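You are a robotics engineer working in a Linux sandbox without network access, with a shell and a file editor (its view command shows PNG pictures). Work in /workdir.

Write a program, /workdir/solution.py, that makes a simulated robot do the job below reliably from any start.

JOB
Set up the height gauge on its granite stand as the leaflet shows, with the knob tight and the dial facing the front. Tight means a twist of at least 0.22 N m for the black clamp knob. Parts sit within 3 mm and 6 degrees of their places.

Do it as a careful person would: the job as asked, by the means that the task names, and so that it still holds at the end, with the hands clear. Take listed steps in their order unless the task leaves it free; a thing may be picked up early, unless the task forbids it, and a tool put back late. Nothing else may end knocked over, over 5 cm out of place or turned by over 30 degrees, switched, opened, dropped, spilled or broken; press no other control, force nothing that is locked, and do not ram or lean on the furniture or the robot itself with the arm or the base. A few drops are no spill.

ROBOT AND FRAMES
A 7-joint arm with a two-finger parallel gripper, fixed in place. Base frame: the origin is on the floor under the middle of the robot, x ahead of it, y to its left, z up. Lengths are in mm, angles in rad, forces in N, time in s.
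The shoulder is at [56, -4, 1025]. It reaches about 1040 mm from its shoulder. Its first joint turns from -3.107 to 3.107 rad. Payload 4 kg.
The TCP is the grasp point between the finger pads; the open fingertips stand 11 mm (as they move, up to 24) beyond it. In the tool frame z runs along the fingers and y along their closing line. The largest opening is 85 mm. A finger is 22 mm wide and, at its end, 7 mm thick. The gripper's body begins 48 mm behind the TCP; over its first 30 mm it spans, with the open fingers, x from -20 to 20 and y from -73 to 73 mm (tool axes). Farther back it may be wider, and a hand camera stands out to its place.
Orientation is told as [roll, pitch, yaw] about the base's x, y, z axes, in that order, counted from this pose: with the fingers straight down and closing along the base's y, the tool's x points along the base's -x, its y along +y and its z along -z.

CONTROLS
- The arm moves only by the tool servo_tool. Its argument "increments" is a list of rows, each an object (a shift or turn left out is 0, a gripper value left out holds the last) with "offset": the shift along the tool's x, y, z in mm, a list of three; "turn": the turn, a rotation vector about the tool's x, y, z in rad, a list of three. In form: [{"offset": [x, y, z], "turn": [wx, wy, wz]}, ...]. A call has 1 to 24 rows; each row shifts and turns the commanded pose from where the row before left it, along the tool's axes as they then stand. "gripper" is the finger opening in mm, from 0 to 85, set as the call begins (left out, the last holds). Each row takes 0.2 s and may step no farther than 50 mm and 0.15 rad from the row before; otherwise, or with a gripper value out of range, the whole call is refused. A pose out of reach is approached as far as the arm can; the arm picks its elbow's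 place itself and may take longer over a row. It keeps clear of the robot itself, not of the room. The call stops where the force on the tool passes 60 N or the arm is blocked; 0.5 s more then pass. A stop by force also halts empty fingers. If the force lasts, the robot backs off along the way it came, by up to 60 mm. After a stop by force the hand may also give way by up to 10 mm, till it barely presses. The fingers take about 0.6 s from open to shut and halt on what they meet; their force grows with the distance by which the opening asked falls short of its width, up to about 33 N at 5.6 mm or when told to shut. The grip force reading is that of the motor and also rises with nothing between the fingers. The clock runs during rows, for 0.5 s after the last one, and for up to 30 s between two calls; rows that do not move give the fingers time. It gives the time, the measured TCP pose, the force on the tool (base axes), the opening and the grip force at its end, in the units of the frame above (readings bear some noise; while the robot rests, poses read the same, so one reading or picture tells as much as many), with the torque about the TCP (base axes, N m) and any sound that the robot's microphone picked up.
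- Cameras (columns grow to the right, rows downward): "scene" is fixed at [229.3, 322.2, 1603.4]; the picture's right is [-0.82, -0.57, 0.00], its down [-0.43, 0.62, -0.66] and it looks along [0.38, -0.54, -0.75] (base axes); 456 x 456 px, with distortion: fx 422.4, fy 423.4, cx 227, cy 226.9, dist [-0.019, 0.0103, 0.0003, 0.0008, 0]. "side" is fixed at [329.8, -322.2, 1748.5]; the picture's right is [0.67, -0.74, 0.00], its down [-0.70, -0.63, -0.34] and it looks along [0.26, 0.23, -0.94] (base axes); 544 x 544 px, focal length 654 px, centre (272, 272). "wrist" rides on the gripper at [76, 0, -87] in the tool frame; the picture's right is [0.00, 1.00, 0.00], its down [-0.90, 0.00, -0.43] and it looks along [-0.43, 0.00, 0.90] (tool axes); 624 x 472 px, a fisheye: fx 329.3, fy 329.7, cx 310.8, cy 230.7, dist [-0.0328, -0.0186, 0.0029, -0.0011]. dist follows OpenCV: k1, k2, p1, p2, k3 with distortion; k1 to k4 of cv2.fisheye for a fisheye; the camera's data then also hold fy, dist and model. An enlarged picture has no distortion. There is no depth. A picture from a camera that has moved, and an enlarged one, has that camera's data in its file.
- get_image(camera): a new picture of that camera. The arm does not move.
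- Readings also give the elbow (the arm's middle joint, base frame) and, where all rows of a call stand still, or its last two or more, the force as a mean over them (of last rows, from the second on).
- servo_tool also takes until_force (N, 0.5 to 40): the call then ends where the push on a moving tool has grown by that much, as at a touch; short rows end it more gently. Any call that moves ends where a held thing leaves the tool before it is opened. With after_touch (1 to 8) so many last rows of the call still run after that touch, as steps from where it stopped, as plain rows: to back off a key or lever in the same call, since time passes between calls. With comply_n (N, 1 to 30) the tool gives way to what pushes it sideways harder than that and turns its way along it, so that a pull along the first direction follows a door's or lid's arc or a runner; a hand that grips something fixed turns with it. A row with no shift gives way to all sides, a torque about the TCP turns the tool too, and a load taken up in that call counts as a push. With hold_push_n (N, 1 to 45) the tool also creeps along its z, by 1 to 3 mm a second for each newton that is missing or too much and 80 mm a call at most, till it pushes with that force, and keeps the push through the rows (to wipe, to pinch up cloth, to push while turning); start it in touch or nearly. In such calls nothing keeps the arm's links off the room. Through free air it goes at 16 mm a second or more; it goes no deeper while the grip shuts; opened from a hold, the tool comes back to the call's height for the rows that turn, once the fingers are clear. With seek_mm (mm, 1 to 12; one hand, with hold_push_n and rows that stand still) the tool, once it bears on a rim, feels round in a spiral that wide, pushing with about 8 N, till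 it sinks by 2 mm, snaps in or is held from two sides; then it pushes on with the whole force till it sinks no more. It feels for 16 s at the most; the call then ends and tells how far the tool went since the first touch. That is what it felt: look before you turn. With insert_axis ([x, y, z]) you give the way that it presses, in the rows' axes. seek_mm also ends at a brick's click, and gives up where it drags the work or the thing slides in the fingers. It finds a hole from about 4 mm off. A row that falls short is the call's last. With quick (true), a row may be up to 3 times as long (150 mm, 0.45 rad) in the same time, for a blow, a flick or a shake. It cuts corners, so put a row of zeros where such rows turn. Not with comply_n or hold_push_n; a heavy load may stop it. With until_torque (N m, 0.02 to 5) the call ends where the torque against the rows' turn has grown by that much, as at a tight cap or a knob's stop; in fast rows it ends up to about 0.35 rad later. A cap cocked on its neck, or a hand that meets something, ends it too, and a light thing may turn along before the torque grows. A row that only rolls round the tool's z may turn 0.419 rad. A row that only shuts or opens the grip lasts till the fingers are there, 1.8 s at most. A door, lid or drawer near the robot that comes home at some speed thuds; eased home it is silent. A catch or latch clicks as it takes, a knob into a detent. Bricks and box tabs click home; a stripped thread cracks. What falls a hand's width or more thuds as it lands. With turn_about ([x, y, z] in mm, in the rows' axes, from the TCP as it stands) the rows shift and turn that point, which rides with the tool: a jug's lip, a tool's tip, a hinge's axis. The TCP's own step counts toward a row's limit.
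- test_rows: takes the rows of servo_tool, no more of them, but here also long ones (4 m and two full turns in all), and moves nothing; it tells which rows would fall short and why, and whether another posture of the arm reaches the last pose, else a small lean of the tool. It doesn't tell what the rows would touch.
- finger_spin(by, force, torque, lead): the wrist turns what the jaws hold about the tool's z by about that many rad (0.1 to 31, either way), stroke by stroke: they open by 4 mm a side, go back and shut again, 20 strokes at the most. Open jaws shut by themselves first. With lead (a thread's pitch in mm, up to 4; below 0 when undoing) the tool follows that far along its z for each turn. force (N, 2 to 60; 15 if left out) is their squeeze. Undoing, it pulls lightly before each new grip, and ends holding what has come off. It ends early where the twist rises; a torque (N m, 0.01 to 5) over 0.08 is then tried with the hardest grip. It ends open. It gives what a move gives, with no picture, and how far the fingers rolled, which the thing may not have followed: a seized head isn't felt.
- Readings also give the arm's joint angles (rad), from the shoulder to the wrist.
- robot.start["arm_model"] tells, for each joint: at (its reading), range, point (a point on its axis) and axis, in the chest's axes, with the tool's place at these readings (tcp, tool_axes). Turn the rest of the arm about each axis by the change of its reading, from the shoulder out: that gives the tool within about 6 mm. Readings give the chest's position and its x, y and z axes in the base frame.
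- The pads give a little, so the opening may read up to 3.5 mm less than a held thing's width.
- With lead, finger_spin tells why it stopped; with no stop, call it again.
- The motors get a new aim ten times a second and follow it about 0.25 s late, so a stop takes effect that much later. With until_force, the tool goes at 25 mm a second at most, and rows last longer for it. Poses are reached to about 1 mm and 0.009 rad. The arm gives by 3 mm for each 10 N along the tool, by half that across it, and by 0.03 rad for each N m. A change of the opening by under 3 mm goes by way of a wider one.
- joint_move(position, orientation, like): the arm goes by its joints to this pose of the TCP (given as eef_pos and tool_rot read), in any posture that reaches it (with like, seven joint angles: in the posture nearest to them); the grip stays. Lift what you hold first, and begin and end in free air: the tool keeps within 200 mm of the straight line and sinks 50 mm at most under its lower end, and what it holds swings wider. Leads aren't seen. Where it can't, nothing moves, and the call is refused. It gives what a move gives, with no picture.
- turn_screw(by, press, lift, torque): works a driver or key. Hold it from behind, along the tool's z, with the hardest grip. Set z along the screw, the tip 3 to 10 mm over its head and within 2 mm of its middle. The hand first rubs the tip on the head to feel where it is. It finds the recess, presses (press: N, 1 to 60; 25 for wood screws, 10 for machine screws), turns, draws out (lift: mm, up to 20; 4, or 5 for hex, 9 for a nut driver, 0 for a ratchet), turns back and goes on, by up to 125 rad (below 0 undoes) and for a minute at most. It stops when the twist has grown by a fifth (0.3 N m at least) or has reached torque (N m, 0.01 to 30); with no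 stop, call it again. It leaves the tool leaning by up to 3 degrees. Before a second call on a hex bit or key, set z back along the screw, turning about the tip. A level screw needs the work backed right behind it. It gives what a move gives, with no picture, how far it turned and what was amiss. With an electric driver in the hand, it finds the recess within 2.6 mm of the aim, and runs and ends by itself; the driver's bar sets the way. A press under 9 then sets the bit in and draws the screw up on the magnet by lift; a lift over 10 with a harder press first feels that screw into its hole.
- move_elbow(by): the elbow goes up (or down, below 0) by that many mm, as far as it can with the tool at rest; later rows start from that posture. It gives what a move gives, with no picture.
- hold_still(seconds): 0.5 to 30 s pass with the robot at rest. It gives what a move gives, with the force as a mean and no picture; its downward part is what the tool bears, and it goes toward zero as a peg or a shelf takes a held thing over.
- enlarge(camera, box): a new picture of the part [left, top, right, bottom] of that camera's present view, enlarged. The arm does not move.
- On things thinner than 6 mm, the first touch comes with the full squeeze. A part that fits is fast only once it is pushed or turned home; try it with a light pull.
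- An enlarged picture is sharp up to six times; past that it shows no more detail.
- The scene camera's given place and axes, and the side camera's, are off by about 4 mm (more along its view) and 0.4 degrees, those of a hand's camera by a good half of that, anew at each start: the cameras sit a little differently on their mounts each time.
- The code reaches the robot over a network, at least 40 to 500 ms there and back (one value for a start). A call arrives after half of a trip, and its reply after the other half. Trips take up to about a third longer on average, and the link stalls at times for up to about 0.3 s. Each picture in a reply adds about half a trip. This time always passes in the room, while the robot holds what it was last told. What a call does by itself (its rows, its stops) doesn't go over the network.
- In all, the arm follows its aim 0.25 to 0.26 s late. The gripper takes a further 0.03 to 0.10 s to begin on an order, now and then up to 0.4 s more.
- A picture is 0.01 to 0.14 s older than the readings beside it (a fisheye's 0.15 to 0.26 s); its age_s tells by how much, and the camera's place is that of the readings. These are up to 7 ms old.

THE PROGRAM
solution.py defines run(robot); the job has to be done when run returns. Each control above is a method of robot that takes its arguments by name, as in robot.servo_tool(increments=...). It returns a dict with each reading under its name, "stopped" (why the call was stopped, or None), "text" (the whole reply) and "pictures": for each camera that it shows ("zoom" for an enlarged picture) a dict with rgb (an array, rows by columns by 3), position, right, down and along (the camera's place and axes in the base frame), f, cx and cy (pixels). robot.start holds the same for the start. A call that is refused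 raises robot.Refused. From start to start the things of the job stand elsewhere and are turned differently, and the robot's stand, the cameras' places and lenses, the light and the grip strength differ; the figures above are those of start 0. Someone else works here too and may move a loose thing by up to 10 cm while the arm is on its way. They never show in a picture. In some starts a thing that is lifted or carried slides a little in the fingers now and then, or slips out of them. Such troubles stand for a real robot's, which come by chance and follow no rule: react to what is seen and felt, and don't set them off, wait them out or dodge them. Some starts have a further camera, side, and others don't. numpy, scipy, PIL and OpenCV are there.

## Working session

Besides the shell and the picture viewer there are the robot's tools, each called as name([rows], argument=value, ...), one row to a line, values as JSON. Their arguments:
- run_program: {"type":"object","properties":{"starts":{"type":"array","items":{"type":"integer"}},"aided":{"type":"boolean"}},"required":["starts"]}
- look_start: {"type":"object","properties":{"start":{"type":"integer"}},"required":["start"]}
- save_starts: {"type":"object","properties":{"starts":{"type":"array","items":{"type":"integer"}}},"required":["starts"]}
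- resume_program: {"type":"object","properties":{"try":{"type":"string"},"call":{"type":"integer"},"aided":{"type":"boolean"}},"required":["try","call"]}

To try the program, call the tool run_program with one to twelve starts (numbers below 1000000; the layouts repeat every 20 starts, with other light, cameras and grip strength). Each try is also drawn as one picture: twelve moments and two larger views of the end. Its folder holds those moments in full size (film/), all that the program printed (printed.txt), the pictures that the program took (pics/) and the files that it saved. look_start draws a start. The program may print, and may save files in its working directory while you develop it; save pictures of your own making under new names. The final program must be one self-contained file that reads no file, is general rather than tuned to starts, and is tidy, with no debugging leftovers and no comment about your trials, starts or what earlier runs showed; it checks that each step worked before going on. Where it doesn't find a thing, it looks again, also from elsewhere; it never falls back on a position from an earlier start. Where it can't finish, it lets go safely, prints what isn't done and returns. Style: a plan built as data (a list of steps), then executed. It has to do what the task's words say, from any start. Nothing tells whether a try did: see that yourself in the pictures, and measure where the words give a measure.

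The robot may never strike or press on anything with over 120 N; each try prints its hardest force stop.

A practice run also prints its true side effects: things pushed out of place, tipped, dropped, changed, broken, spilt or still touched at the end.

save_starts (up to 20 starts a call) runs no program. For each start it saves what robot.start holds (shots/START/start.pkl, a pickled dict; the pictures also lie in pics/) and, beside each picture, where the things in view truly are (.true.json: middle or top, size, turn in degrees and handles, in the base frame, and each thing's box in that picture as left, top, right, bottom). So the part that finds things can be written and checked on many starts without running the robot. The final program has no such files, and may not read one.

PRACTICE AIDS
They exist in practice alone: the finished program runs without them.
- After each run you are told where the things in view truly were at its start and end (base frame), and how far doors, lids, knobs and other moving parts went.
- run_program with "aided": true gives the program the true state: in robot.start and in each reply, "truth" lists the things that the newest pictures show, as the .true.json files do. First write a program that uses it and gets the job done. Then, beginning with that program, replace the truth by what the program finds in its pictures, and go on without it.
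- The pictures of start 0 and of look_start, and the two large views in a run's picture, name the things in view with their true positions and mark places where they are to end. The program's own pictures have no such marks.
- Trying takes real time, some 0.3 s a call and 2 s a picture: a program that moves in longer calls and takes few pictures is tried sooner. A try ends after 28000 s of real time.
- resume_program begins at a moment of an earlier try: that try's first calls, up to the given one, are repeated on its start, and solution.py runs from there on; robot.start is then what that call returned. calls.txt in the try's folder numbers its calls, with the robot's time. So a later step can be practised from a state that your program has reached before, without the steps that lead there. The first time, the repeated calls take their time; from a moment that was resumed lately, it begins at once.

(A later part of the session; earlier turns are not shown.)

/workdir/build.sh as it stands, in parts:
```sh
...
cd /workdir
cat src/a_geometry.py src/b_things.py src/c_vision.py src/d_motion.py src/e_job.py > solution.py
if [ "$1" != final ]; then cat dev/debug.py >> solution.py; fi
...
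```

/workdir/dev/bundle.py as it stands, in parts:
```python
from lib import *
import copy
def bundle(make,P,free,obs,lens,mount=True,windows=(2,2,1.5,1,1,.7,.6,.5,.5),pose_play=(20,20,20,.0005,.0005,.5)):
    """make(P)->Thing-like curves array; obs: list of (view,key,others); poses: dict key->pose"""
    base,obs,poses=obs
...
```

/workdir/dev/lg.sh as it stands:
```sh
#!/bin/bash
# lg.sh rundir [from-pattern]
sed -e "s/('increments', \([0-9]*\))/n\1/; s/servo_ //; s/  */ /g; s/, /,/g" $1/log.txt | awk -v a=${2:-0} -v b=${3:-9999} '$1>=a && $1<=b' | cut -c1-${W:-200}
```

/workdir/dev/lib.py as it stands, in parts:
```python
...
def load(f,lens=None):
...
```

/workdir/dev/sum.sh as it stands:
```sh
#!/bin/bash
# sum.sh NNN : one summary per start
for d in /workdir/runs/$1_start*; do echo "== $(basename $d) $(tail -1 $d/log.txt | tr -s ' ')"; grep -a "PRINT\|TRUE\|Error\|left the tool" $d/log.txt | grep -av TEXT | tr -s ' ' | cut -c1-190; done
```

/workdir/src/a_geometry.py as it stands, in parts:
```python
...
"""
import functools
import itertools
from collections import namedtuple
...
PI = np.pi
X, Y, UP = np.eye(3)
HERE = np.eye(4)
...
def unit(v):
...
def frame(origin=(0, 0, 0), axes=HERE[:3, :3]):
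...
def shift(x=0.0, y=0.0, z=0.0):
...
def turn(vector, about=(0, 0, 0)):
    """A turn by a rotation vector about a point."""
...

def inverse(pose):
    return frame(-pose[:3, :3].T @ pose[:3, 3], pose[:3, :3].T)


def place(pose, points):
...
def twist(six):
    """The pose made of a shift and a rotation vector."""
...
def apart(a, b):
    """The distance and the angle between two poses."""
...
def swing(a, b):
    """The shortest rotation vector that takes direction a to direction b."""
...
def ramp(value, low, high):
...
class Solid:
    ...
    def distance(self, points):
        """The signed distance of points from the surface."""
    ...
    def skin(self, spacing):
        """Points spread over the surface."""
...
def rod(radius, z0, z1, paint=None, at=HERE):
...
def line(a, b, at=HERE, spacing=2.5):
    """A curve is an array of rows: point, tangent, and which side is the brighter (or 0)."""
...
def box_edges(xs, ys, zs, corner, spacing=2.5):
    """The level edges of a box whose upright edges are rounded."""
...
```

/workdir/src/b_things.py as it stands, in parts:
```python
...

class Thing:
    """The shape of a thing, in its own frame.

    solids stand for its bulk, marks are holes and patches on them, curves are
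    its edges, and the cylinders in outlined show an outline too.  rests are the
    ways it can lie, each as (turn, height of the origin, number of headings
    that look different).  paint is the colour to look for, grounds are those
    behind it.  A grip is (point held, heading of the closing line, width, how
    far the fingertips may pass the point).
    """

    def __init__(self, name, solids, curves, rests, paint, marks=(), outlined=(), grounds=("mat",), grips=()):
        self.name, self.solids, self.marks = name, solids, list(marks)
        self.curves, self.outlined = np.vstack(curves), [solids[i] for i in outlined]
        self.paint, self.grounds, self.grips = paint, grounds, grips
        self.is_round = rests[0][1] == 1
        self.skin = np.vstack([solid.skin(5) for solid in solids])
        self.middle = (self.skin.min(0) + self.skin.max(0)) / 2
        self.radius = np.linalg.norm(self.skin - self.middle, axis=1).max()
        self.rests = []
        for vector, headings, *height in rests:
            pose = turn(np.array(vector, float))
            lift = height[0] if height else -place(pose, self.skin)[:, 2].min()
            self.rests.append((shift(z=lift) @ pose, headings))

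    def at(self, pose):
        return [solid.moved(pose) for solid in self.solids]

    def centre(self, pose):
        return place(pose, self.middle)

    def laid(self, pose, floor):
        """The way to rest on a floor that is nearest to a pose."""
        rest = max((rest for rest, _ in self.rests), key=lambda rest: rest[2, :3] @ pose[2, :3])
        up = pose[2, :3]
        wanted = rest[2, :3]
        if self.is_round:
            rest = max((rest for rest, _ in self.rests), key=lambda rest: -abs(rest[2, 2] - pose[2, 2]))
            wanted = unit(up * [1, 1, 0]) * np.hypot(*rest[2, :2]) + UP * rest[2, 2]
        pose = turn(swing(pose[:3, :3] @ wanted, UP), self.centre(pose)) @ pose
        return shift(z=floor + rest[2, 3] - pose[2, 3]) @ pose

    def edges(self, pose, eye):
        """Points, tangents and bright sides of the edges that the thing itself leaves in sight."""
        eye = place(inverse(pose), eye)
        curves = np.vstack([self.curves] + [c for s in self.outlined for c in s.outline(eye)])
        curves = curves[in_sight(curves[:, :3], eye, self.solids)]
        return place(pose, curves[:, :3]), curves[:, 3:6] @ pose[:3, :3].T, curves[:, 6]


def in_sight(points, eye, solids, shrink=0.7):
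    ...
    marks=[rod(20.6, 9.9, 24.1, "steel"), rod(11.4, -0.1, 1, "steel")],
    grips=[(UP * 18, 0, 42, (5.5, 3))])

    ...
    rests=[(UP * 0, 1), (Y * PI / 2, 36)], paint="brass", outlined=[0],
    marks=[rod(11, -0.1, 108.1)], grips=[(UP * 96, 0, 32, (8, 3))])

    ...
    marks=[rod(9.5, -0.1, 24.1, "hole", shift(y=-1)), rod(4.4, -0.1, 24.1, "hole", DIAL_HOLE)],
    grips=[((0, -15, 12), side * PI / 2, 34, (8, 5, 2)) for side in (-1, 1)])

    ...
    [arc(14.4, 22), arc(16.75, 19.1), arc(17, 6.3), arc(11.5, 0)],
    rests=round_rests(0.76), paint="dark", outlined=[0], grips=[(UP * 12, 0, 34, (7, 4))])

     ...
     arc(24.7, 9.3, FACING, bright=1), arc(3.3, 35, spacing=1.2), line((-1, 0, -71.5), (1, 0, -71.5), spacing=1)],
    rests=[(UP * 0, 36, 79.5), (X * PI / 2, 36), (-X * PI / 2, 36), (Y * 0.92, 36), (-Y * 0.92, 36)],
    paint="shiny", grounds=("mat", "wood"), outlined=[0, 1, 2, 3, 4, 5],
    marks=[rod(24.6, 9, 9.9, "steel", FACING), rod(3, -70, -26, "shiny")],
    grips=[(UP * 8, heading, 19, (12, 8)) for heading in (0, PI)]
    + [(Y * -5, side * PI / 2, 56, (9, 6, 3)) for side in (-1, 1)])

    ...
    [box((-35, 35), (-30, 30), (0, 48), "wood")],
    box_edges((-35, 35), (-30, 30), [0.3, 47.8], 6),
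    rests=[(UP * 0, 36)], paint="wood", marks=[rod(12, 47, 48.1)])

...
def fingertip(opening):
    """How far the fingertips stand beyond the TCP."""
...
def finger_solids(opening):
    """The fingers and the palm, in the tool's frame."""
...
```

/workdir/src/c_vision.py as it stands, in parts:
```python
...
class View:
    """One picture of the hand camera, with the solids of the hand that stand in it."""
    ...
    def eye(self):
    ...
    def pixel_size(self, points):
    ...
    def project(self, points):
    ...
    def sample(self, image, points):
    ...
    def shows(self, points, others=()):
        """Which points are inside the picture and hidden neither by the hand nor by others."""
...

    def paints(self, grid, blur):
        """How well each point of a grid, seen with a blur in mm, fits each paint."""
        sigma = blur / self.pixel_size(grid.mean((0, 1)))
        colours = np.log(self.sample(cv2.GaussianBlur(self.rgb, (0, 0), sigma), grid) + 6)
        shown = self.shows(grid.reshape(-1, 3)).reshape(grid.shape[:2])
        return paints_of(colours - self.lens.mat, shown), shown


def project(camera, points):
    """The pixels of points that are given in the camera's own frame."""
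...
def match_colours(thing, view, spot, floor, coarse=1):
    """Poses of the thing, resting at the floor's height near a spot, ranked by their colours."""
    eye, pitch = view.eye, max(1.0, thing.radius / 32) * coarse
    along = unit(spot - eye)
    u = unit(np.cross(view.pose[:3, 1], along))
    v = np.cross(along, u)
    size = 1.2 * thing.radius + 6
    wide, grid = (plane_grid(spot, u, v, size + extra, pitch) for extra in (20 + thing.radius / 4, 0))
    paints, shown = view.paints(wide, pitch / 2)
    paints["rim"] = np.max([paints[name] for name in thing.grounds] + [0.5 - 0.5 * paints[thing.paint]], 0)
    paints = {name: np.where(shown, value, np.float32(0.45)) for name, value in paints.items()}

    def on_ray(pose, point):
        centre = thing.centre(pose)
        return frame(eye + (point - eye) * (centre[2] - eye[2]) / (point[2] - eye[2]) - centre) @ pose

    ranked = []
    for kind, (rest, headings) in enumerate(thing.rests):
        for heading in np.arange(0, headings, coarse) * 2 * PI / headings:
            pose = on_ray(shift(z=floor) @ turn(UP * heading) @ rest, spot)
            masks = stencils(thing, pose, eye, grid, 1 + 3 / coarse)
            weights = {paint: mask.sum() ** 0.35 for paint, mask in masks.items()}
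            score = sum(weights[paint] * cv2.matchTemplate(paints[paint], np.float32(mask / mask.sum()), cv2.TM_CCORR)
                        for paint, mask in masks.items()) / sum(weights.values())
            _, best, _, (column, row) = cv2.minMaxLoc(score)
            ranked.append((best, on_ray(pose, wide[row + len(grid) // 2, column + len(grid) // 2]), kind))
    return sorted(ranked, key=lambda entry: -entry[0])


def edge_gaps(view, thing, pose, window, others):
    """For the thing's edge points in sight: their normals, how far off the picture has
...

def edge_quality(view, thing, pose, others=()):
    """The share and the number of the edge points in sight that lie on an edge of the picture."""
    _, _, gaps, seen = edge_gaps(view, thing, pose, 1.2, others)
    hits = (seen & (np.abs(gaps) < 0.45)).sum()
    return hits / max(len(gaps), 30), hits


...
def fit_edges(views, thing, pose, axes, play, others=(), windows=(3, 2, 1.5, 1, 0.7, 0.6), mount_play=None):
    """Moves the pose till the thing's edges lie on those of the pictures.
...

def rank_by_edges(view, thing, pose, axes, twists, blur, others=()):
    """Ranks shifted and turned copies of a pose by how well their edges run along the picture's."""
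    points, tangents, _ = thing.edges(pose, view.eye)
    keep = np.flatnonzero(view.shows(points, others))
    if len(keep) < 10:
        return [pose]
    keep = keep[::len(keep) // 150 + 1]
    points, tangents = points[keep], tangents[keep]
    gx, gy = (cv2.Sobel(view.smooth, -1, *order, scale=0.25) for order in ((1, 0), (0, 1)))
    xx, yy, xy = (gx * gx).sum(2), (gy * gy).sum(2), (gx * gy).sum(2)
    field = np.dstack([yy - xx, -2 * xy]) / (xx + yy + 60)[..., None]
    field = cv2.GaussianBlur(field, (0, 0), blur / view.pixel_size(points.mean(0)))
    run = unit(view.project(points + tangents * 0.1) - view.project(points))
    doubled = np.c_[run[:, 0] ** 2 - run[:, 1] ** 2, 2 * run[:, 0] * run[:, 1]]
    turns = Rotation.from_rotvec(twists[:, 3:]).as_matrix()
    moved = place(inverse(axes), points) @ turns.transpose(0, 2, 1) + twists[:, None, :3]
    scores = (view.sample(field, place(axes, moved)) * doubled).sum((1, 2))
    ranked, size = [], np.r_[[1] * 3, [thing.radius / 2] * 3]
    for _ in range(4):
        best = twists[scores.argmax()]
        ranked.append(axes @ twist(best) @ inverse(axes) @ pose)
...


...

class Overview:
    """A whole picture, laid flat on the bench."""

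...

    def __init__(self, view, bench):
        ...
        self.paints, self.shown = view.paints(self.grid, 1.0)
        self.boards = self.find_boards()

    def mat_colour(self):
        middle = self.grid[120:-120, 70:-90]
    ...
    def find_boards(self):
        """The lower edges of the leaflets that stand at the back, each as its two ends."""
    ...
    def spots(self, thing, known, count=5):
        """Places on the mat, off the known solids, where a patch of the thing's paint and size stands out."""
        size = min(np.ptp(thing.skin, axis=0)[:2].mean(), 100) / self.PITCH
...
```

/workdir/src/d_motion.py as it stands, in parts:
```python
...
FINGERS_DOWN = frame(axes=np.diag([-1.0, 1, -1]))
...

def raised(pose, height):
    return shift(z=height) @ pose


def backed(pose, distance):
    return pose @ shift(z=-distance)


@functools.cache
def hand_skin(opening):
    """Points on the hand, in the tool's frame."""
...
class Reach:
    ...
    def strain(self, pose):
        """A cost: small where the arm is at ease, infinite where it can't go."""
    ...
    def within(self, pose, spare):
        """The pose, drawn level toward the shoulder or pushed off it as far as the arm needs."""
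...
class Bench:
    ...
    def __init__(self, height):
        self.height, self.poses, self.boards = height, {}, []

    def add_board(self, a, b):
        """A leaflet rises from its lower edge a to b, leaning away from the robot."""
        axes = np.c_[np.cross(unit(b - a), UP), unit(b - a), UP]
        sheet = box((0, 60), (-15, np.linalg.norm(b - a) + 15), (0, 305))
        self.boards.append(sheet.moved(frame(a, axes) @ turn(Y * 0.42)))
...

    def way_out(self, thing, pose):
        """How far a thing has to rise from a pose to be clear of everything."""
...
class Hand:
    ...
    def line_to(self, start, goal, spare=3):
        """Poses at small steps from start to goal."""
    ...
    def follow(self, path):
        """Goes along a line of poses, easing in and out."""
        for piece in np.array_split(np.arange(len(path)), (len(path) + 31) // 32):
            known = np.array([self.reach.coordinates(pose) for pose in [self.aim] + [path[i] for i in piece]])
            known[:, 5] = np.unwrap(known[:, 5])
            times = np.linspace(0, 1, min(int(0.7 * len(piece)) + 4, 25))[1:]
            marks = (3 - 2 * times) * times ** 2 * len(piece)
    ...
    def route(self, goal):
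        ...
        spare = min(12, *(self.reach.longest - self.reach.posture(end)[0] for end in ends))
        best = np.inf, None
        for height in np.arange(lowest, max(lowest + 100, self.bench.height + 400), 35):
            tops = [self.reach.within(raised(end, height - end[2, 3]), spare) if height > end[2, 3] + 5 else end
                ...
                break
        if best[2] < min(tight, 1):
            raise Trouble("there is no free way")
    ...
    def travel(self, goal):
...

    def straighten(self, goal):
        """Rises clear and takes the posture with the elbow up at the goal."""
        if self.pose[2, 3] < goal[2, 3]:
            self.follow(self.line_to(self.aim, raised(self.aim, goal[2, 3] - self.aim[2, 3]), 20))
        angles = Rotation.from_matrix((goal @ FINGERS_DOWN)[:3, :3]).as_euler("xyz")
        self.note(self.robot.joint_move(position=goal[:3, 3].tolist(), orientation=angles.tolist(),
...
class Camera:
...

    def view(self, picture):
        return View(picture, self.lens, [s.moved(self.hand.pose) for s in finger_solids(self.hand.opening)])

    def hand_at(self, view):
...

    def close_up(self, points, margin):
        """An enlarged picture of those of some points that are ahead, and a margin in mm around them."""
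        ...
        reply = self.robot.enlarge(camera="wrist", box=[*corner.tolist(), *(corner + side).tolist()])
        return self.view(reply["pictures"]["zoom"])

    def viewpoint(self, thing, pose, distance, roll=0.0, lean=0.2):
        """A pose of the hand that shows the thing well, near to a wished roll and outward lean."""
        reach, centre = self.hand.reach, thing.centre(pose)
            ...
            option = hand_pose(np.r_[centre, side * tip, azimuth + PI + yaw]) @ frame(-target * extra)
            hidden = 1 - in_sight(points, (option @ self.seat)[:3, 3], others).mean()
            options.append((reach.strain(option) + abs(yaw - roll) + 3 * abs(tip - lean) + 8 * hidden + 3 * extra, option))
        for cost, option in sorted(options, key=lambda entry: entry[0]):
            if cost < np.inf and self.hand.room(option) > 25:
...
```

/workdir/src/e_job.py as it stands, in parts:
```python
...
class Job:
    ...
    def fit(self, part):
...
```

```bash
cd /workdir; dev/sum.sh 017; L() { W=230 dev/lg.sh runs/$1 $2 $3 | sed "s/('until_force',/(uf/; s/('gripper',/(g/"; }; echo; L 017_start42 36 52; echo; L 017_start43 36 52
```

```text
== 017_start40 168 302.6 cpu 33.445637269
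155 277.8 PRINT screw the knob tight: the black knob slipped out of the fingers
163 292.1 PRINT screw the knob tight: no grip brings the black knob to its place
167 298.7 PRINT screw the knob tight: no grip brings the black knob to its place
168 302.6 TRUE anvil [0, 0, 0] t0 sleev [0, 1, 0] t0 arm [0, 0, -1] t2 y0 knob [-105, 131, -164] t90 gauge [-154, 0, -122] t4 y73
== 017_start42 220 525.1 cpu 34.337925164
 45 81.5 PRINT put the anvil into the socket: the fingers missed the round anvil
220 525.1 TRUE anvil [0, 0, 0] t0 sleev [-1, 0, 0] t0 arm [0, 0, 0] t0 y0 knob [0, 0, 0] t0 gauge [-1, 1, 0] t0 y0
== 017_start43 224 615.5 cpu 32.797379637
 46 101.1 PRINT put the anvil into the socket: the fingers missed the round anvil
224 615.5 TRUE anvil [0, 0, 0] t0 sleev [0, -1, 0] t0 arm [0, 0, 0] t0 y0 knob [-1, 0, 0] t0 gauge [0, 1, 0] t0 y0
== 017_start44 213 573.1 cpu 30.853401828
139 265.2 PRINT screw the knob tight: the black knob was moved
213 573.1 TRUE anvil [0, 0, 0] t0 sleev [1, -1, 0] t0 arm [0, 0, 0] t0 y0 knob [0, -1, 0] t0 gauge [0, 0, 0] t0 y0
== 017_start45 231 534.4 cpu 30.405901394
144 226.8 PRINT screw the knob tight: the black knob was moved
206 505.6 PRINT put the dial gauge into the arm: the hand is far off its aim
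231 534.4 TRUE anvil [1, -1, 0] t0 sleev [0, 0, 0] t0 arm [0, 0, 0] t0 y0 knob [0, -1, 0] t0 gauge [0, 0, 0] t0 y0

 36 70.0 . n22 p [360.4,25.2,840.9] F [-0.2,0.7,1.6] T [-0.02,0.02,-0.01] w 85.0 
 38 71.0 fit round anvil 0.96 n 218 [386.39 27.77 752.47] yaw -3.4 tilt 0.3 | true [387.0,28.0,752.0] -117.0 0
 38 71.0 fit round anvil 0.96 n 217 [386.31 27.77 752.28] yaw -3.4 tilt 0.0 | true [387.0,28.0,752.0] -117.0 0
 38 71.0 >> plan_move round anvil
 38 71.0 << plan_move cost 2.71 w 42 pick [386.3 27.77 774.78 -0. -0. 3.34] [332.78 0. 0.34 0.12] put [499.71 30.67 802.68 0. 0. 3.93] [449.4 0. 0.65 0.72] cpu 0.6
 38 71.0 >> pick round anvil
 38 71.0 >> grip round anvil
 39 73.2 . n3 (g60.0) p [360.7,25.2,841.2] F [0.1,-0.2,-0.9] T [-0.02,0.01,-0.02] w 60.2 
 40 74.8 . n5 p [386.4,27.2,829.5] F [0.3,-0.5,-0.6] T [-0.02,0.0,-0.01] w 60.1 
 42 75.9 fit round anvil 0.89 n 213 [386.62 27.74 752.24] yaw -3.4 tilt 0.2 | true [387.0,28.0,752.0] -117.0 0
 42 75.9 fit round anvil 0.88 n 212 [386.56 27.73 752.17] yaw -3.4 tilt 0.0 | true [387.0,28.0,752.0] -117.0 0
 43 77.3 . n3 p [386.2,27.2,814.4] F [-0.3,-0.7,0.1] T [0.03,-0.01,-0.01] w 60.1 
 43 77.3 settled in 0 from [-0.35 -0.52 -0.28] to [-0.35 -0.52 -0.28] [ 0.02 -0.1 0.13] aim off [0.35 0.52 0.28]
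 44 79.9 . n10 (uf6) p [385.9,27.5,774.0] F [0.4,-0.2,0.2] T [0.0,0.0,0.01] w 60.1 
 44 79.9 settled in 0 from [-0.66 -0.23 -0.68] to [-0.66 -0.23 -0.68] [ 0.13 -0.08 0.13] aim off [0.66 0.23 0.68]
 45 81.5 . n3 (g0.0) p [386.5,28.2,774.3] F [0.2,-0.8,-0.3] T [-0.03,-0.01,-0.02] w 0.0 
 45 81.5 PRINT put the anvil into the socket: the fingers missed the round anvil
 45 81.5 >> recover
 46 83.2 . n3 (g18.0) p [386.5,28.2,774.4] F [0.4,-0.8,0.0] T [-0.02,-0.03,0.0] w 17.8 
 47 84.8 . n5 p [387.0,27.4,829.5] F [0.2,-0.9,-0.3] T [-0.02,-0.02,-0.05] w 17.8 
 47 84.8 >> find round anvil
 48 86.5 . n5 p [361.2,27.0,840.3] F [-0.2,0.3,0.2] T [0.0,0.01,0.02] w 17.8 
 50 87.5 fit round anvil 0.00 n 0 [385.56 32.73 752.17] yaw 3.5 tilt 0.0 | true [429.0,102.0,752.0] -117.0 0
 50 87.5 fit round anvil 0.00 n 0 [385.56 32.73 752.16] yaw 3.5 tilt 0.0 | true [429.0,102.0,752.0] -117.0 0
 50 87.5 >> search
 51 91.2 . n14 p [437.9,-1.1,1090.4] F [-0.4,-0.3,0.3] T [0.04,-0.05,-0.02] w 17.8 

 36 82.7 . n14 p [561.9,-64.6,918.6] F [0.6,0.1,-0.5] T [-0.03,0.03,0.03] w 85.2 
 37 86.4 . n14 p [568.3,33.6,841.2] F [-0.8,-0.1,0.7] T [0.04,-0.02,-0.01] w 85.2 
 39 87.8 fit round anvil 0.92 n 209 [591.17 32.78 751.41] yaw 3.4 tilt 0.8 | true [591.0,33.0,752.0] 32.0 0
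 39 87.8 fit round anvil 0.93 n 210 [591.33 32.77 751.45] yaw 3.4 tilt 0.0 | true [591.0,33.0,752.0] 32.0 0
 39 87.8 >> plan_move round anvil
 39 87.8 << plan_move cost 2.68 w 42 pick [591.33 32.77 773.96 0. 0. 3.2 ] [535.49 0. 0.78 -0. ] put [ 595.7 -193.06 801.77 0. 0. 3.46] [576.1 0. 0.93 0.67] cpu 0.7
 39 87.8 >> pick round anvil
 39 87.8 >> grip round anvil
 40 90.9 . n3 (g60.0) p [568.3,33.4,841.3] F [0.6,0.0,-0.4] T [-0.02,-0.02,0.0] w 60.1 
 41 92.8 . n5 p [592.1,32.1,828.5] F [0.2,0.4,-0.1] T [0.03,0.01,-0.04] w 60.1 
 43 94.3 fit round anvil 0.88 n 212 [591.59 33. 751.33] yaw 5.1 tilt 0.1 | true [591.0,33.0,752.0] 32.0 0
 43 94.3 fit round anvil 0.88 n 212 [591.55 33.01 751.28] yaw 5.1 tilt 0.0 | true [591.0,33.0,752.0] 32.0 0
 44 96.4 . n3 p [592.4,32.1,814.1] F [0.2,-0.1,-0.3] T [0.02,-0.01,-0.01] w 60.1 
 44 96.4 settled in 0 from [ 0.86 -0.91 0.32] to [ 0.86 -0.91 0.32] [ 0.02 -0.17 0.06] aim off [-0.86 0.91 -0.32]
 45 99.3 . n10 (uf6) p [592.2,32.6,774.2] F [-0.4,0.4,1.1] T [0.0,-0.03,0.02] w 60.1 
 45 99.3 settled in 0 from [ 0.66 -0.41 0.42] to [ 0.66 -0.41 0.42] [ 0.02 -0.17 0.06] aim off [-0.66 0.41 -0.42]
 46 101.1 . n3 (g0.0) p [592.1,32.7,774.0] F [-0.8,1.9,0.5] T [-0.01,-0.02,0.0] w 0.0 
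 46 101.1 PRINT put the anvil into the socket: the fingers missed the round anvil
 46 101.1 >> recover
 47 102.8 . n3 (g18.0) p [592.1,32.6,774.0] F [-0.4,0.2,0.0] T [0.03,0.0,0.0] w 18.3 
 48 104.7 . n5 p [592.8,33.0,829.6] F [0.3,0.6,0.8] T [-0.04,0.0,-0.02] w 18.3 
 48 104.7 >> find round anvil
 49 106.8 . n5 p [566.9,31.5,840.9] F [0.5,0.2,0.3] T [0.03,0.01,-0.02] w 18.3 
 51 108.2 fit round anvil 0.00 n 0 [585.55 37.01 751.28] yaw 12.0 tilt 0.0 | true [673.0,-15.0,752.0] 35.0 0
 51 108.2 fit round anvil 0.00 n 0 [585.55 37.01 751.26] yaw 12.0 tilt 0.0 | true [673.0,-15.0,752.0] 35.0 0
 51 108.2 >> search
 52 112.8 . n15 p [439.8,-3.7,1089.3] F [0.3,0.0,-0.3] T [0.0,0.0,0.01] w 18.3 
```

```bash
cd /workdir && cat > dev/L.sh <<'E'
#!/bin/bash
W=${W:-210} /workdir/dev/lg.sh /workdir/runs/$1 $2 $3 | sed "s/('until_force',/(uf/; s/('gripper',/(g/"
E
chmod +x dev/L.sh; dev/L.sh 017_start40 147 168; echo; dev/L.sh 017_start45 196 212
```

```text
147 265.6 . n3 p [530.8,-233.4,807.8] F [0.9,0.2,-0.1] T [0.0,0.01,-0.03] w 52.7 
147 265.6 settled in 0 from [-1.06 0. -0.25] to [-1.06 0. -0.25] [-0.04 -0.08 0.02] aim off [ 1.06 -0. 0.25]
148 268.4 . n10 (uf6) p [530.3,-232.8,768.1] F [-0.2,-0.3,-0.4] T [-0.01,-0.04,0.01] w 52.7 
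149 269.3 . n1 p [531.1,-233.6,767.8] F [0.2,-0.3,0.4] T [0.01,0.0,0.0] w 52.7 
150 270.2 . n1 p [531.9,-233.9,768.0] F [0.5,-0.4,-0.7] T [0.03,0.01,-0.05] w 52.7 
150 270.2 settled in 2 from [-1.57 0.61 0.05] to [ 0.03 -0.49 -0.05] [-0.04 -0.08 0.02] aim off [1.27 0.23 0.14]
151 271.7 . n3 (g0.0) p [532.4,-233.2,767.6] F [-0.1,0.3,-0.6] T [0.01,-0.02,0.02] w 33.1 
152 273.0 . n3 p [532.3,-232.6,776.1] F [0.8,-0.4,-0.1] T [0.02,-0.05,0.02] w 33.1 
154 274.2 fit black knob 0.93 n 113 [ 531.84 -233.02 759.46] yaw 1.9 tilt 0.2 | true [533.0,-233.0,760.0] -99.0 1
154 274.2 load change in tool frame [ 0.59 0.17 -0.44] [0.01 0.36 0. ]
154 274.2 >> insert black knob
155 277.8 . n12 p [533.8,-233.9,945.4] F [0.0,0.5,0.9] T [-0.01,-0.05,0.01] w 0.0 STOP
155 277.8 TEXT {} stopped in row 10: the held thing left the tool; the commanded pose is now the measured on
155 277.8 PRINT screw the knob tight: the black knob slipped out of the fingers
155 277.8 >> recover
156 279.3 . n3 (g18.0) p [533.4,-233.5,943.3] F [0.4,1.0,-1.3] T [-0.04,0.03,-0.03] w 17.9 
156 279.3 >> find black knob
156 279.3 >> search
157 283.2 . n16 p [439.0,0.7,1089.2] F [-0.6,0.3,-0.3] T [-0.01,-0.01,0.0] w 17.9 
160 284.5 recognise black knob 0.68 [ 514.37 -242.28 756.74] yaw 18.5 tilt 90.4 | true [515.0,-242.0,757.0] -70.0 90
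161 290.9 . n18 p [492.5,-230.6,837.7] F [0.4,-0.2,-0.3] T [-0.03,-0.01,-0.02] w 17.9 
163 292.1 fit black knob 0.81 n 100 [ 514.14 -241.45 756.62] yaw 17.3 tilt 90.5 | true [515.0,-242.0,757.0] -70.0 90
163 292.1 fit black knob 0.83 n 101 [ 514.18 -241.55 757.01] yaw -52.9 tilt 90.0 | true [515.0,-242.0,757.0] -70.0 90
163 292.1 >> plan_move black knob
163 292.1 << plan_move None cpu 2.1
163 292.1 PRINT screw the knob tight: no grip brings the black knob to its place
163 292.1 >> recover
164 296.1 . n3 (g35.9) p [492.4,-230.5,837.6] F [-0.3,0.1,0.2] T [0.0,0.0,0.04] w 35.9 
164 296.1 >> find black knob
165 297.5 . n3 p [490.3,-227.8,837.0] F [0.4,0.3,0.4] T [0.01,0.0,-0.02] w 35.9 
167 298.7 fit black knob 0.79 n 100 [ 514.16 -241.26 756.48] yaw 14.0 tilt 90.5 | true [515.0,-242.0,757.0] -70.0 90
167 298.7 fit black knob 0.80 n 98 [ 514.24 -241.39 757. ] yaw -61.0 tilt 90.0 | true [515.0,-242.0,757.0] -70.0 90
167 298.7 >> plan_move black knob
167 298.7 << plan_move None cpu 2.0
167 298.7 PRINT screw the knob tight: no grip brings the black knob to its place
167 298.7 >> recover
168 302.6 . n3 (g53.9) p [490.3,-227.9,837.1] F [0.0,-0.8,0.6] T [0.0,-0.01,0.03] w 53.9 
168 302.6 TRUE anvil [0,0,0] t0 sleev [0,1,0] t0 arm [0,0,-1] t2 y0 knob [-105,131,-164] t90 gauge [-154,0,-122] t4 y73
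168 302.6 END round anvil [ 0.1 0.99 -0.41] [ 0.11 -0.04 -0.17]
168 302.6 END brass sleeve [ 0.19 1.62 -1.22] [-0.27 0.1 3.49]
168 302.6 END blue arm [1.21 1.87 1.09] [ 2.2 -3.5 0.05]
168 302.6 END black knob [-103.77 120.85 -153.42] [-74.75 65.74 74.7 ]
168 302.6 END dial gauge [-155.18 -0.14 -123.63] [ 2.48 -2.25 73.49]
168 302.6 cpu 33.445637269

196 493.3 . n3 (g0.0) p [671.8,-295.9,841.1] F [-0.3,0.7,0.4] T [0.0,0.0,-0.01] w 18.4 
197 494.9 . n5 p [670.7,-295.0,885.4] F [0.0,0.3,-1.4] T [-0.04,0.01,0.01] w 18.4 
199 495.9 fit dial gauge 0.72 n 125 [ 669.03 -290.92 827.11] yaw -67.4 tilt 8.1 | true [670.0,-295.0,820.0] -68.0 0
199 495.9 load change in tool frame [-5.73 -0.02 19.4 ] [-0. -8.37 0.01]
199 495.9 >> insert dial gauge
200 499.6 . n12 p [616.5,-269.3,1093.9] F [-0.4,-0.4,-2.1] T [-0.01,-0.02,-0.03] w 18.4 
201 502.5 . n11 p [598.6,-89.3,1094.8] F [-0.5,0.6,-0.7] T [0.04,-0.03,0.01] w 18.4 
202 504.3 . n6 p [598.9,-89.4,1027.3] F [-0.3,0.3,-0.4] T [0.01,0.01,-0.02] w 18.4 
204 505.6 fit dial gauge 0.72 n 128 [597.52 -97.98 964.85] yaw -96.6 tilt 8.4 | true [597.0,-98.0,963.0] -97.0 8
204 505.6 load change in tool frame [ 4.81 -0.04 5.53] [-0.04 8.58 0.05]
205 505.6 fit granite stand 0.92 n 71 [627.96 -95.42 831.76] yaw -97.0 tilt 0.0 | true [628.0,-95.0,831.0] -97.0 0
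206 505.6 fit blue arm 1.00 n 85 [631.64 -95.29 898.74] yaw -97.6 tilt 0.0 | true [632.0,-95.0,898.0] -97.0 0
206 505.6 PRINT put the dial gauge into the arm: the hand is far off its aim
206 505.6 >> recover
207 507.5 . n3 p [598.9,-89.2,1036.5] F [0.1,0.7,-2.1] T [0.03,-0.01,-0.01] w 18.4 
207 507.5 >> insert dial gauge
208 509.0 . n4 p [598.6,-89.1,1068.8] F [0.3,-0.2,-1.2] T [0.01,0.0,-0.02] w 18.4 
209 510.6 . n5 p [598.1,-93.1,1068.4] F [-0.4,-0.4,-1.8] T [0.0,-0.02,0.03] w 18.4 
210 512.1 . n5 p [597.6,-93.0,1032.5] F [0.7,-0.7,-1.3] T [0.03,0.01,-0.02] w 18.4 
212 513.2 fit dial gauge 0.76 n 135 [597.11 -91.81 969.36] yaw -97.1 tilt 0.2 | true [597.0,-92.0,968.0] -97.0 1
212 513.2 load change in tool frame [-0.03 0.01 0.09] [-0.04 0.09 0.03]
```

```bash
cd /workdir
cp -r src src_017 && python - <<'E'
def rep(a,b):
    global s
    assert a in s, a
    s=s.replace(a,b)
def between(a,b): return s[s.index(a):s.index(b)]
p='src/b_things.py'; s=open(p).read()
rep(between('class Thing:','    def at(self, pose):'),'''class Thing:
    """The shape of a thing, in its own frame.

    solids stand for its bulk, marks are holes and patches on them, curves are
    its edges, and the cylinders in outlined show an outline too.  rests are the
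    ways it can lie, each as (turn, number of headings that look different[,
    height of the origin]).  twin turns it over into its own shape.  paint is the
    colour to look for.  A grip is (frame with y along the closing line, width,
    how far the fingertips may pass the frame's origin).
    """

    def __init__(self, name, solids, curves, rests, paint, marks=(), outlined=(), grips=(), twin=None):
        self.name, self.solids, self.marks = name, solids, list(marks)
        self.curves, self.outlined = np.vstack(curves), [solids[i] for i in outlined]
        self.paint, self.grips, self.twins = paint, grips, [HERE] + ([] if twin is None else [twin])
        self.is_round = rests[0][1] == 1
        self.skin = np.vstack([solid.skin(5) for solid in solids])
        self.middle = (self.skin.min(0) + self.skin.max(0)) / 2
        self.radius = np.linalg.norm(self.skin - self.middle, axis=1).max()
        self.rests = [(shift(z=height[0]) @ turn(vector) if height else self.on(turn(vector), 0), headings)
                      for vector, headings, *height in rests]

    def on(self, pose, floor):
        """The pose, raised or lowered till the thing touches the floor."""
        return raised(pose, floor - place(pose, self.skin)[:, 2].min())

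    def carrying(self, parts):
        """The thing with parts on it, each given with its pose."""
        whole = copy.copy(self)
        for part, pose in parts:
            curves = np.c_[place(pose, part.curves[:, :3]), part.curves[:, 3:6] @ pose[:3, :3].T, part.curves[:, 6]]
            whole.curves, whole.solids = np.vstack([whole.curves, curves]), whole.solids + part.at(pose)
        return whole

''')
rep(between('    def laid(self, pose, floor):','    def edges(self, pose, eye):'),'''    def tidied(self, pose):
        """The same shape in the same place: the right way up and, if round, with its y level."""
        pose = max((pose @ twin for twin in self.twins), key=lambda twin: twin[2, 2])
        return pose @ turn(UP * np.arctan2(-pose[2, 1], -pose[2, 0])) if self.is_round else pose

    def laid(self, pose, floor):
        """The way to rest on a floor that is nearest to a pose."""
        pose = self.tidied(pose)
        rest, pose = max(((rest, pose @ twin) for rest, _ in self.rests for twin in self.twins),
                         key=lambda pair: pair[0][2, :3] @ pair[1][2, :3])
        pose = turn(swing(pose[:3, :3] @ rest[2, :3], UP), self.centre(pose)) @ pose
        return raised(pose, floor + rest[2, 3] - pose[2, 3])

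''')
rep('''grips=[(UP * 18, 0, 42, (5.5, 3))])''','''grips=[(shift(z=18), 42, (5.5, 3))])''')
rep('''marks=[rod(11, -0.1, 108.1)], grips=[(UP * 96, 0, 32, (8, 3))])''','''marks=[rod(11, -0.1, 108.1)], grips=[(shift(z=z), 32, (8, 3)) for z in (86, 62)], twin=turn(Y * PI, UP * 54))''')
rep('''    grips=[((0, -15, 12), side * PI / 2, 34, (8, 5, 2)) for side in (-1, 1)])''','''    grips=[(shift(y=y, z=12) @ roll @ turn(UP * side * PI / 2), width, (8, 5, 2)) for side in (-1, 1)
           for y, roll, width in ((-18, HERE, 34), (-50, HERE, 34), (-31, turn(Y * PI / 2, X * 5 - UP * 5), 24))],
    twin=turn(Y * PI, UP * 12))''')
rep("turn(Y * PI / 2, X * 5 - UP * 5), 24)","shift(x=10) @ turn(Y * PI / 2), 24)")
rep('''grips=[(UP * 12, 0, 34, (7, 4))])''','''grips=[(shift(z=12), 34, (7, 4))])''')
rep('''(Y * 0.92, 36), (-Y * 0.92, 36)],
    paint="shiny", grounds=("mat", "wood"), outlined''','''(Y * 1.19, 36), (-Y * 1.19, 36)],
    paint="shiny", outlined''')
rep('''    grips=[(UP * 8, heading, 19, (12, 8)) for heading in (0, PI)]
    + [(Y * -5, side * PI / 2, 56, (9, 6, 3)) for side in (-1, 1)])''','''    grips=[(shift(z=4) @ turn(UP * heading), 19, (12, 6)) for heading in (0, PI)]
    + [(shift(y=-5) @ turn(UP * side * PI / 2), 56, (9, 6, 3, 0)) for side in (-1, 1)])''')
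rep("marks=[rod(12, 47, 48.1)])","marks=[rod(5, 47, 48.1)])")
rep("    box_edges((-35, 35), (-30, 30), [0.3, 47.8], 6),","    box_edges((-35, 35), (-30, 30), [0.3, 47.8], 6),")
open(p,'w').write(s)

p='src/a_geometry.py'; s=open(p).read()
rep("import functools\n","import copy\nimport functools\n")
rep('''def inverse(pose):''','''def raised(pose, height):
    return shift(z=height) @ pose


def backed(pose, distance):
    return pose @ shift(z=-distance)


def inverse(pose):''')
open(p,'w').write(s)

p='src/c_vision.py'; s=open(p).read()
rep('''    def paints(self, grid, blur):''','''    @functools.cached_property
    def edge_field(self):
        """The way the edges run at each pixel, as a vector of twice their angle."""
        gx, gy = (cv2.Sobel(self.smooth, -1, *order, scale=0.25) for order in ((1, 0), (0, 1)))
        xx, yy, xy = (gx * gx).sum(2), (gy * gy).sum(2), (gx * gy).sum(2)
        return np.dstack([yy - xx, -2 * xy]) / (xx + yy + 60)[..., None]

    def paints(self, grid, blur):''')
rep('''    paints["rim"] = np.max([paints[name] for name in thing.grounds] + [0.5 - 0.5 * paints[thing.paint]], 0)''',
'''    paints["rim"] = np.max([paints["mat"], paints["wood"], 0.6 - 0.6 * paints[thing.paint]], 0)''')
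rep('''def edge_quality(view, thing, pose, others=()):
    """The share and the number of the edge points in sight that lie on an edge of the picture."""
    _, _, gaps, seen = edge_gaps(view, thing, pose, 1.2, others)
    hits = (seen & (np.abs(gaps) < 0.45)).sum()
    return hits / max(len(gaps), 30), hits
''','''def edge_quality(views, thing, pose, others=()):
    """The share and the number of the edge points in sight that lie on an edge of the pictures."""
    found = [edge_gaps(view, thing, pose, 1.2, others)[2:] for view in views]
    hits = np.concatenate([seen & (np.abs(gaps) < 0.45) for gaps, seen in found])
    return hits.sum() / max(len(hits), 30 * len(views)), hits.sum()
''')
rep(between('def rank_by_edges','class Overview'),'''SCATTER = np.r_[np.zeros((1, 6)), np.random.default_rng(0).uniform(-1, 1, (2500, 6))]
ON_FLOOR = (20, 20, 0.3, 0.002, 0.002, 0.5)
LOOSE = (20, 20, 2, 0.1, 0.1, 0.5)
FREE = (20, 20, 20, 0.5, 0.5, 0.5)

Fit = namedtuple("Fit", "merit share pose")
NO_FIT = Fit(0, 0, None)


def best_of(fits):
    return max(fits, key=lambda fit: fit.merit, default=NO_FIT)


def explore(views, thing, pose, axes, reach, blur, others=(), count=2):
    """Shifts and turns a pose within a reach; gives those whose edges run best along the pictures'."""
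    twists = SCATTER * reach
    turns = Rotation.from_rotvec(twists[:, 3:]).as_matrix().transpose(0, 2, 1) @ axes[:3, :3].T
    origins, scores = place(axes, twists[:, None, :3]), np.zeros(len(twists))
    for view in views:
        points, tangents, _ = thing.edges(pose, view.eye)
        keep = np.flatnonzero(view.shows(points, others))
        if len(keep) >= 10:
            keep = keep[::len(keep) // 100 + 1]
            field = cv2.GaussianBlur(view.edge_field, (0, 0), blur / view.pixel_size(points.mean(0)))
            moved = place(inverse(axes), points[keep]) @ turns + origins
            run = unit(view.project(moved + tangents[keep] @ axes[:3, :3] @ turns * 0.1) - view.project(moved))
            cosine, sine = np.moveaxis(view.sample(field, moved), -1, 0)
            scores += (cosine * (run[..., 0] ** 2 - run[..., 1] ** 2) + sine * 2 * run.prod(-1)).mean(1)
    poses, size = [], np.r_[[1] * 3, [thing.radius / 2] * 3]
    for _ in range(count):
        best = twists[scores.argmax()]
        poses.append(axes @ twist(best) @ inverse(axes) @ pose)
        scores[np.linalg.norm((twists - best) * size, axis=1) < 3 * blur] = -np.inf
    return poses


def polish(views, thing, pose, axes, play, others=()):
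    """Fits a pose that is nearly right, and rates it."""
    pose = fit_edges(views, thing, pose, axes, play, others, (2, 2, 1.5, 1.5, 1, 1, 0.7))
    share, hits = edge_quality(views, thing, pose, others)
    return Fit(share * hits ** 0.3, share, pose)


def refit(views, thing, pose, others, play=LOOSE, leeway=6):
    """Finds a resting thing close to a known pose."""
    axes = frame(thing.centre(pose))
    poses = explore(views, thing, pose, axes, (leeway, leeway, 0, 0, 0, 0.13), 0.7, others)
    return best_of(polish(views, thing, pose, axes, play, others) for pose in poses)


def refit_freely(views, thing, pose, others):
    """Finds a thing that looks as at the pose in the first view, but may be nearer, farther or aslant."""
    along = unit(thing.centre(pose) - views[0].eye)
    axes = frame(thing.centre(pose)) @ turn(swing(-UP, along))
    fits = []
    for rough in explore(views, thing, pose, axes, (4, 4, 35, 0.6, 0.6, 0.15), 2, others, 3):
        axes = frame(thing.centre(rough))
        near, = explore(views, thing, rough, axes, (3, 3, 5, 0.15, 0.15, 0.1), 1, others, 1)
        fits.append(polish(views, thing, near, axes, FREE, others))
    return best_of(fits)


def likely_poses(view, thing, spot, floor):
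    """The resting poses whose colours fit best, a few for each way to rest."""
    ranked, kept = match_colours(thing, view, spot, floor), []
    for colour_fit, pose, kind in ranked:
        alike = [other for _, other, other_kind in kept if other_kind == kind]
        if (colour_fit > max(0.5, ranked[0][0] - 0.2) and len(alike) < 3
                and all(apart(pose, other)[1] > 0.3 for other in alike)):
            kept.append((colour_fit, pose, kind))
    return kept


def recognise(views, thing, spot, floors, others):
    """The best fit of the thing near a spot, resting on one of some floors or, given two views, anyhow."""
    def rated(fit, colour_fit):
        return fit._replace(merit=fit.merit * colour_fit * (1 + 0.05 * fit.pose[2, 2]))

    guesses = [guess for floor in floors for guess in likely_poses(views[0], thing, spot, floor)]
    best = best_of(rated(refit(views, thing, pose, others, leeway=4), colour_fit) for colour_fit, pose, _ in guesses)
    if len(views) > 1 and best.share < 0.75:
        guesses = sorted(guesses, key=lambda guess: -guess[0])[:8]
        best = best_of([best] + [rated(refit_freely(views, thing, pose, others), fit) for fit, pose, _ in guesses])
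    return best


''')
rep('''        self.boards = self.find_boards()
''','''        self.boards = self.find_boards()
        self.mat = self.shown & (self.paints["mat"] > 0.5)
''')
rep('''        """Places on the mat, off the known solids, where a patch of the thing's paint and size stands out."""''','''        """Places on the bench, off the known solids, where a patch of the thing's paint and size stands out."""''')
open(p,'w').write(s)

p='src/d_motion.py'; s=open(p).read()
rep(between('def raised(pose, height):','@functools.cache'),'')
rep('''        self.height, self.poses, self.boards = height, {}, []
''','''        self.height, self.poses, self.boards = height, {}, []
        self.grid, self.mat = None, False

    def add_mat(self, overview):
        self.grid, self.mat = overview.grid, self.mat | overview.mat
''')
rep('''    def way_out(self, thing, pose):''','''    def floors(self, eye, point, *but):
        """The heights of the bench and of the tops that a line of sight passes closely."""
        tops = [self.height]
        for solid in self.solids(*but):
            top = solid.pose[2, 3] + solid.half[2]
            crossing = eye + (point - eye) * (top + 10 - eye[2]) / (point[2] - eye[2])
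            if solid.pose[2, 2] > 0.98 and solid.half[0] > 9 and solid.distance(crossing[None])[0] < 25:
                tops += [top] if min(abs(top - other) for other in tops) > 16 else []
        return tops

    def free_spots(self, reach, count, *but):
        """Places on bare mat, with room around them and within easy reach."""
        mat = cv2.morphologyEx(np.uint8(self.mat), cv2.MORPH_CLOSE, np.ones((2, 2)))
        bare = cv2.distanceTransform(mat, cv2.DIST_L2, 5)[::4, ::4].ravel() * Overview.PITCH
        points = self.grid[::4, ::4].reshape(-1, 3) * [1, 1, 0] + UP * self.height
        room = np.min([solid.distance(points) for solid in self.solids(*but) + self.boards], 0)
        middle = np.mean([pose[:3, 3] for pose in self.poses.values()], 0)
        score = (np.minimum(room, 130) + 3 * np.minimum(np.minimum(bare, room), 60)
                 - 0.5 * np.abs(np.linalg.norm((points - reach.shoulder)[:, :2], axis=1) - 510)
                 - 0.4 * np.linalg.norm((points - middle)[:, :2], axis=1))
        spots = []
        for _ in range(count):
            spots.append(points[score.argmax()])
            score[np.linalg.norm(points - spots[-1], axis=1) < 110] = -np.inf
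        return spots

    def way_out(self, thing, pose):''')
rep('''        for piece in np.array_split(np.arange(len(path)), (len(path) + 31) // 32):''','''        pace = 1.2 if self.load else 0.7  # rows for each step
        for piece in np.array_split(np.arange(len(path)), int(pace * len(path) / 22) + 1):''')
rep("min(int(0.7 * len(piece)) + 4, 25)","min(int(pace * len(piece)) + 4, 25)")
rep(between('        best = np.inf, None\n        for height in np.arange(lowest','        if best[2] < min(tight, 1):'),'''        best = np.inf, None, -np.inf
        heights = np.arange(lowest, max(lowest + 100, self.bench.height + 400), 35)
        for height, rise in itertools.product(heights, (raised, backed)):
            tops = [self.reach.within(rise(end, height - end[2, 3]), spare) if height > end[2, 3] + 5 else end
                    for end in ends]
            if rise is backed and max(end[2, 2] for end in ends) < -0.97:
                continue
            corners = [ends[0], *tops, goal]
            legs = [self.line_to(a, b, spare) for a, b in zip(corners, corners[1:]) if a is not b]
            rooms = np.array([self.room(pose) for leg in legs for pose in leg])
            crowding = (ramp(rooms, 30, 0) ** 3).sum()
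            cost = crowding + 0.015 * len(rooms) + 100 * max(0, tight - rooms.min())
            if cost < best[0]:
                best = cost, legs, rooms.min()
            if cost > best[0] + 0.3 and best[2] > tight or crowding == 0:
                break
''')
rep('''    def straighten(self, goal):
        """Rises clear and takes the posture with the elbow up at the goal."""
        if self.pose[2, 3] < goal[2, 3]:
            self.follow(self.line_to(self.aim, raised(self.aim, goal[2, 3] - self.aim[2, 3]), 20))
''','''    def rise(self, height):
        if self.pose[2, 3] < height:
            self.travel(self.reach.within(raised(self.pose, height - self.pose[2, 3]), 20))

    def is_twisted(self):
        """Whether the arm has left the posture that Reach describes."""
        joints = self.reply["joint angles"]
        return joints[5] < 0 or abs(joints[4]) > 2 or abs(joints[6]) > 2.95 or abs(joints[2]) > 1.2

    def straighten(self, goal):
        """Rises clear and takes the posture with the elbow up at the goal."""
        self.rise(goal[2, 3])
''')
rep('''    def view(self, picture):
        return View(picture, self.lens, [s.moved(self.hand.pose) for s in finger_solids(self.hand.opening)])
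''','''    def view(self, picture, past_load=True):
        hand = self.hand
        solids = finger_solids(hand.opening) + (hand.load.at(hand.load_pose) if hand.load and past_load else [])
        return View(picture, self.lens, [solid.moved(hand.pose) for solid in solids])
''')
rep("    def close_up(self, points, margin):","    def close_up(self, points, margin, past_load=True):")
rep('''self.view(reply["pictures"]["zoom"])''','''self.view(reply["pictures"]["zoom"], past_load)''')
rep('''    def viewpoint(self, thing, pose, distance, roll=0.0, lean=0.2):
        """A pose of the hand that shows the thing well, near to a wished roll and outward lean."""''','''    def viewpoint(self, thing, pose, distance, roll=0.0, lean=0.2, unlike=None):
        """A pose of the hand that shows the thing well, near to a wished roll and outward lean,
        and from another side than the view given as unlike."""''')
rep('''            hidden = 1 - in_sight(points, (option @ self.seat)[:3, 3], others).mean()
            options.append((reach.strain(option) + abs(yaw - roll) + 3 * abs(tip - lean) + 8 * hidden + 3 * extra, option))
''','''            eye = (option @ self.seat)[:3, 3]
            cost = reach.strain(option) + abs(yaw - roll) + 3 * abs(tip - lean) + 3 * extra
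            if unlike:
                cost += 15 * ramp(np.linalg.norm(unit(eye - centre) - unit(unlike.eye - centre)), 0.6, 0.1)
            options.append((cost + 10 * (1 - in_sight(points, eye, others).mean()), option))
''')
open(p,'w').write(s)
E
cat > src/e_grips.py <<'E'

# ---------------------------------------------------------------- choosing grips

FINGER_ROOM, APPROACH = 18, 55

Hold = namedtuple("Hold", "cost width pose")  # pose: the hand in the frame of the part
Move = namedtuple("Move", "cost width pick put start end")  # pick and put: as the pose of a Hold
NO_MOVE = Move(np.inf, None, None, None, None, None)


@functools.cache
def holds_of(part):
    """All the ways to have the part between the fingers."""
    holds = []
    for rank, (grip, width, depths) in enumerate(part.grips):
        palm = hand_skin(min(width + FINGER_ROOM, 85))
        palm = palm[palm[:, 2] < -44]
        for lean, depth in itertools.product(np.arange(48) * PI / 24, depths):
            pose = backed(grip @ turn(Y * lean) @ FINGERS_DOWN, fingertip(width) - depth)
            if min(solid.distance(place(pose, palm)).min() for solid in part.solids) > 3:
                holds.append(Hold(0.4 * rank + 0.25 * (depths[0] - depth), width, pose))
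    return holds


class Station:
    """A pose at which a part may be taken or left, and what each hold costs there.

    lean and slant bound the tilt of the fingers and of their closing line.
    """

    def __init__(self, hand, part, pose, lean=1.25, slant=0.35, in_seat=False):
        self.hand, self.part, self.pose, self.in_seat = hand, part, pose, in_seat
        self.lift, self.efforts, self.options = hand.bench.way_out(part, pose), {}, []
        self.afterwards = self
        count = 1 if not part.is_round else 24 if abs(pose[2, 2]) > 0.97 else 2
        spins = np.array([turn(UP * 2 * PI * k / count) for k in range(count)])
        for hold in holds_of(part):
            grips = pose @ spins @ hold.pose
            leans, slants = np.arccos(np.clip(-grips[:, 2, 2], -1, 1)), np.abs(grips[:, 2, 1])
            pads = grips[:, :3, 3] + grips[:, :3, 2] * (fingertip(hold.width) - 8)
            levers = np.linalg.norm((pads - part.centre(pose))[:, :2], axis=1)
            costs = hold.cost / 2 + 2 * leans * (1 + leans) + 10 * slants + levers / 15
            self.options.append([(costs[i], grips[i]) for i in np.flatnonzero((leans < lean) & (slants < slant))])
        self.least = np.array([min((cost for cost, _ in options), default=np.inf) for options in self.options])

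    def effort(self, index):
        """The cost of a hold here, and the hand in the part's frame."""
        if index not in self.efforts:
            width, reach, best = holds_of(self.part)[index].width, self.hand.reach, (np.inf, None)
            options = [(cost + max(reach.strain(grip), reach.strain(raised(grip, self.lift))), grip)
                       for cost, grip in self.options[index]]
            for cost, grip in sorted(options, key=lambda option: option[0]):
                if cost < best[0] and (total := cost + self.crowding(grip, width)) < best[0]:
                    best = total, inverse(self.pose) @ grip
            self.efforts[index] = best
        return self.efforts[index]

    def crowding(self, grip, width):
        """A cost for the hand's nearness to other things as it comes, grips and lifts; infinite if it touches."""
        bench, away = self.hand.bench, self.hand.reach.within(backed(grip, APPROACH), 3)
        points = np.vstack([hand_skin(min(width + FINGER_ROOM, 85)), hand_skin(width)])
        tips, room = points[:, 2] > -12, 40
        for pose in (grip, backed(grip, APPROACH / 2), away, raised(grip, self.lift)):
            room = min(room, bench.room(place(pose, points[~tips]), self.part))
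            if min(room - 1, bench.room(place(pose, points[tips]), self.part)) < 1.2:
                return np.inf
        return 4 * ramp(room, 20, 2)


def link(start, end):
    """The easiest move of a part from one station to another in one grip."""
    best, bounds = NO_MOVE, start.least + end.least
    for index in np.argsort(bounds):
        if bounds[index] >= best.cost:
            break
        pick_cost, pick = start.effort(index)
        if pick_cost + end.least[index] < best.cost:
            put_cost, put = end.effort(index)
            if pick_cost + put_cost < best.cost:
                best = Move(pick_cost + put_cost, holds_of(start.part)[index].width, pick, put, start, end)
    return best


def first_move(starts, goal, make_stations):
    """The first move on the shortest way from one of the starts to the goal, by way of other stations if need be."""
    def onward(origins):
        moves = [(link(origin, station), cost) for origin in origins for cost, station in reached]
        return min((move._replace(cost=move.cost + cost) for move, cost in moves), key=lambda move: move.cost)

    reached, others = [(0, goal)], None
    while reached:
        move = onward(starts)
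        if move.width:
            return move
        others = make_stations() if others is None else others
        costs = [(onward([station.afterwards]).cost, station) for station in others]
        reached = [(cost, station) for cost, station in costs if cost < np.inf]
        others = [station for cost, station in costs if cost == np.inf]
    return None
E
git mv 2>/dev/null; mv src/e_job.py src/f_job.py; sed -i 's#src/e_job.py#src/e_grips.py src/f_job.py#' build.sh; sed -i "s/'e_job'/'e_grips','f_job'/" dev/lib.py
```

```text
(no output)
```

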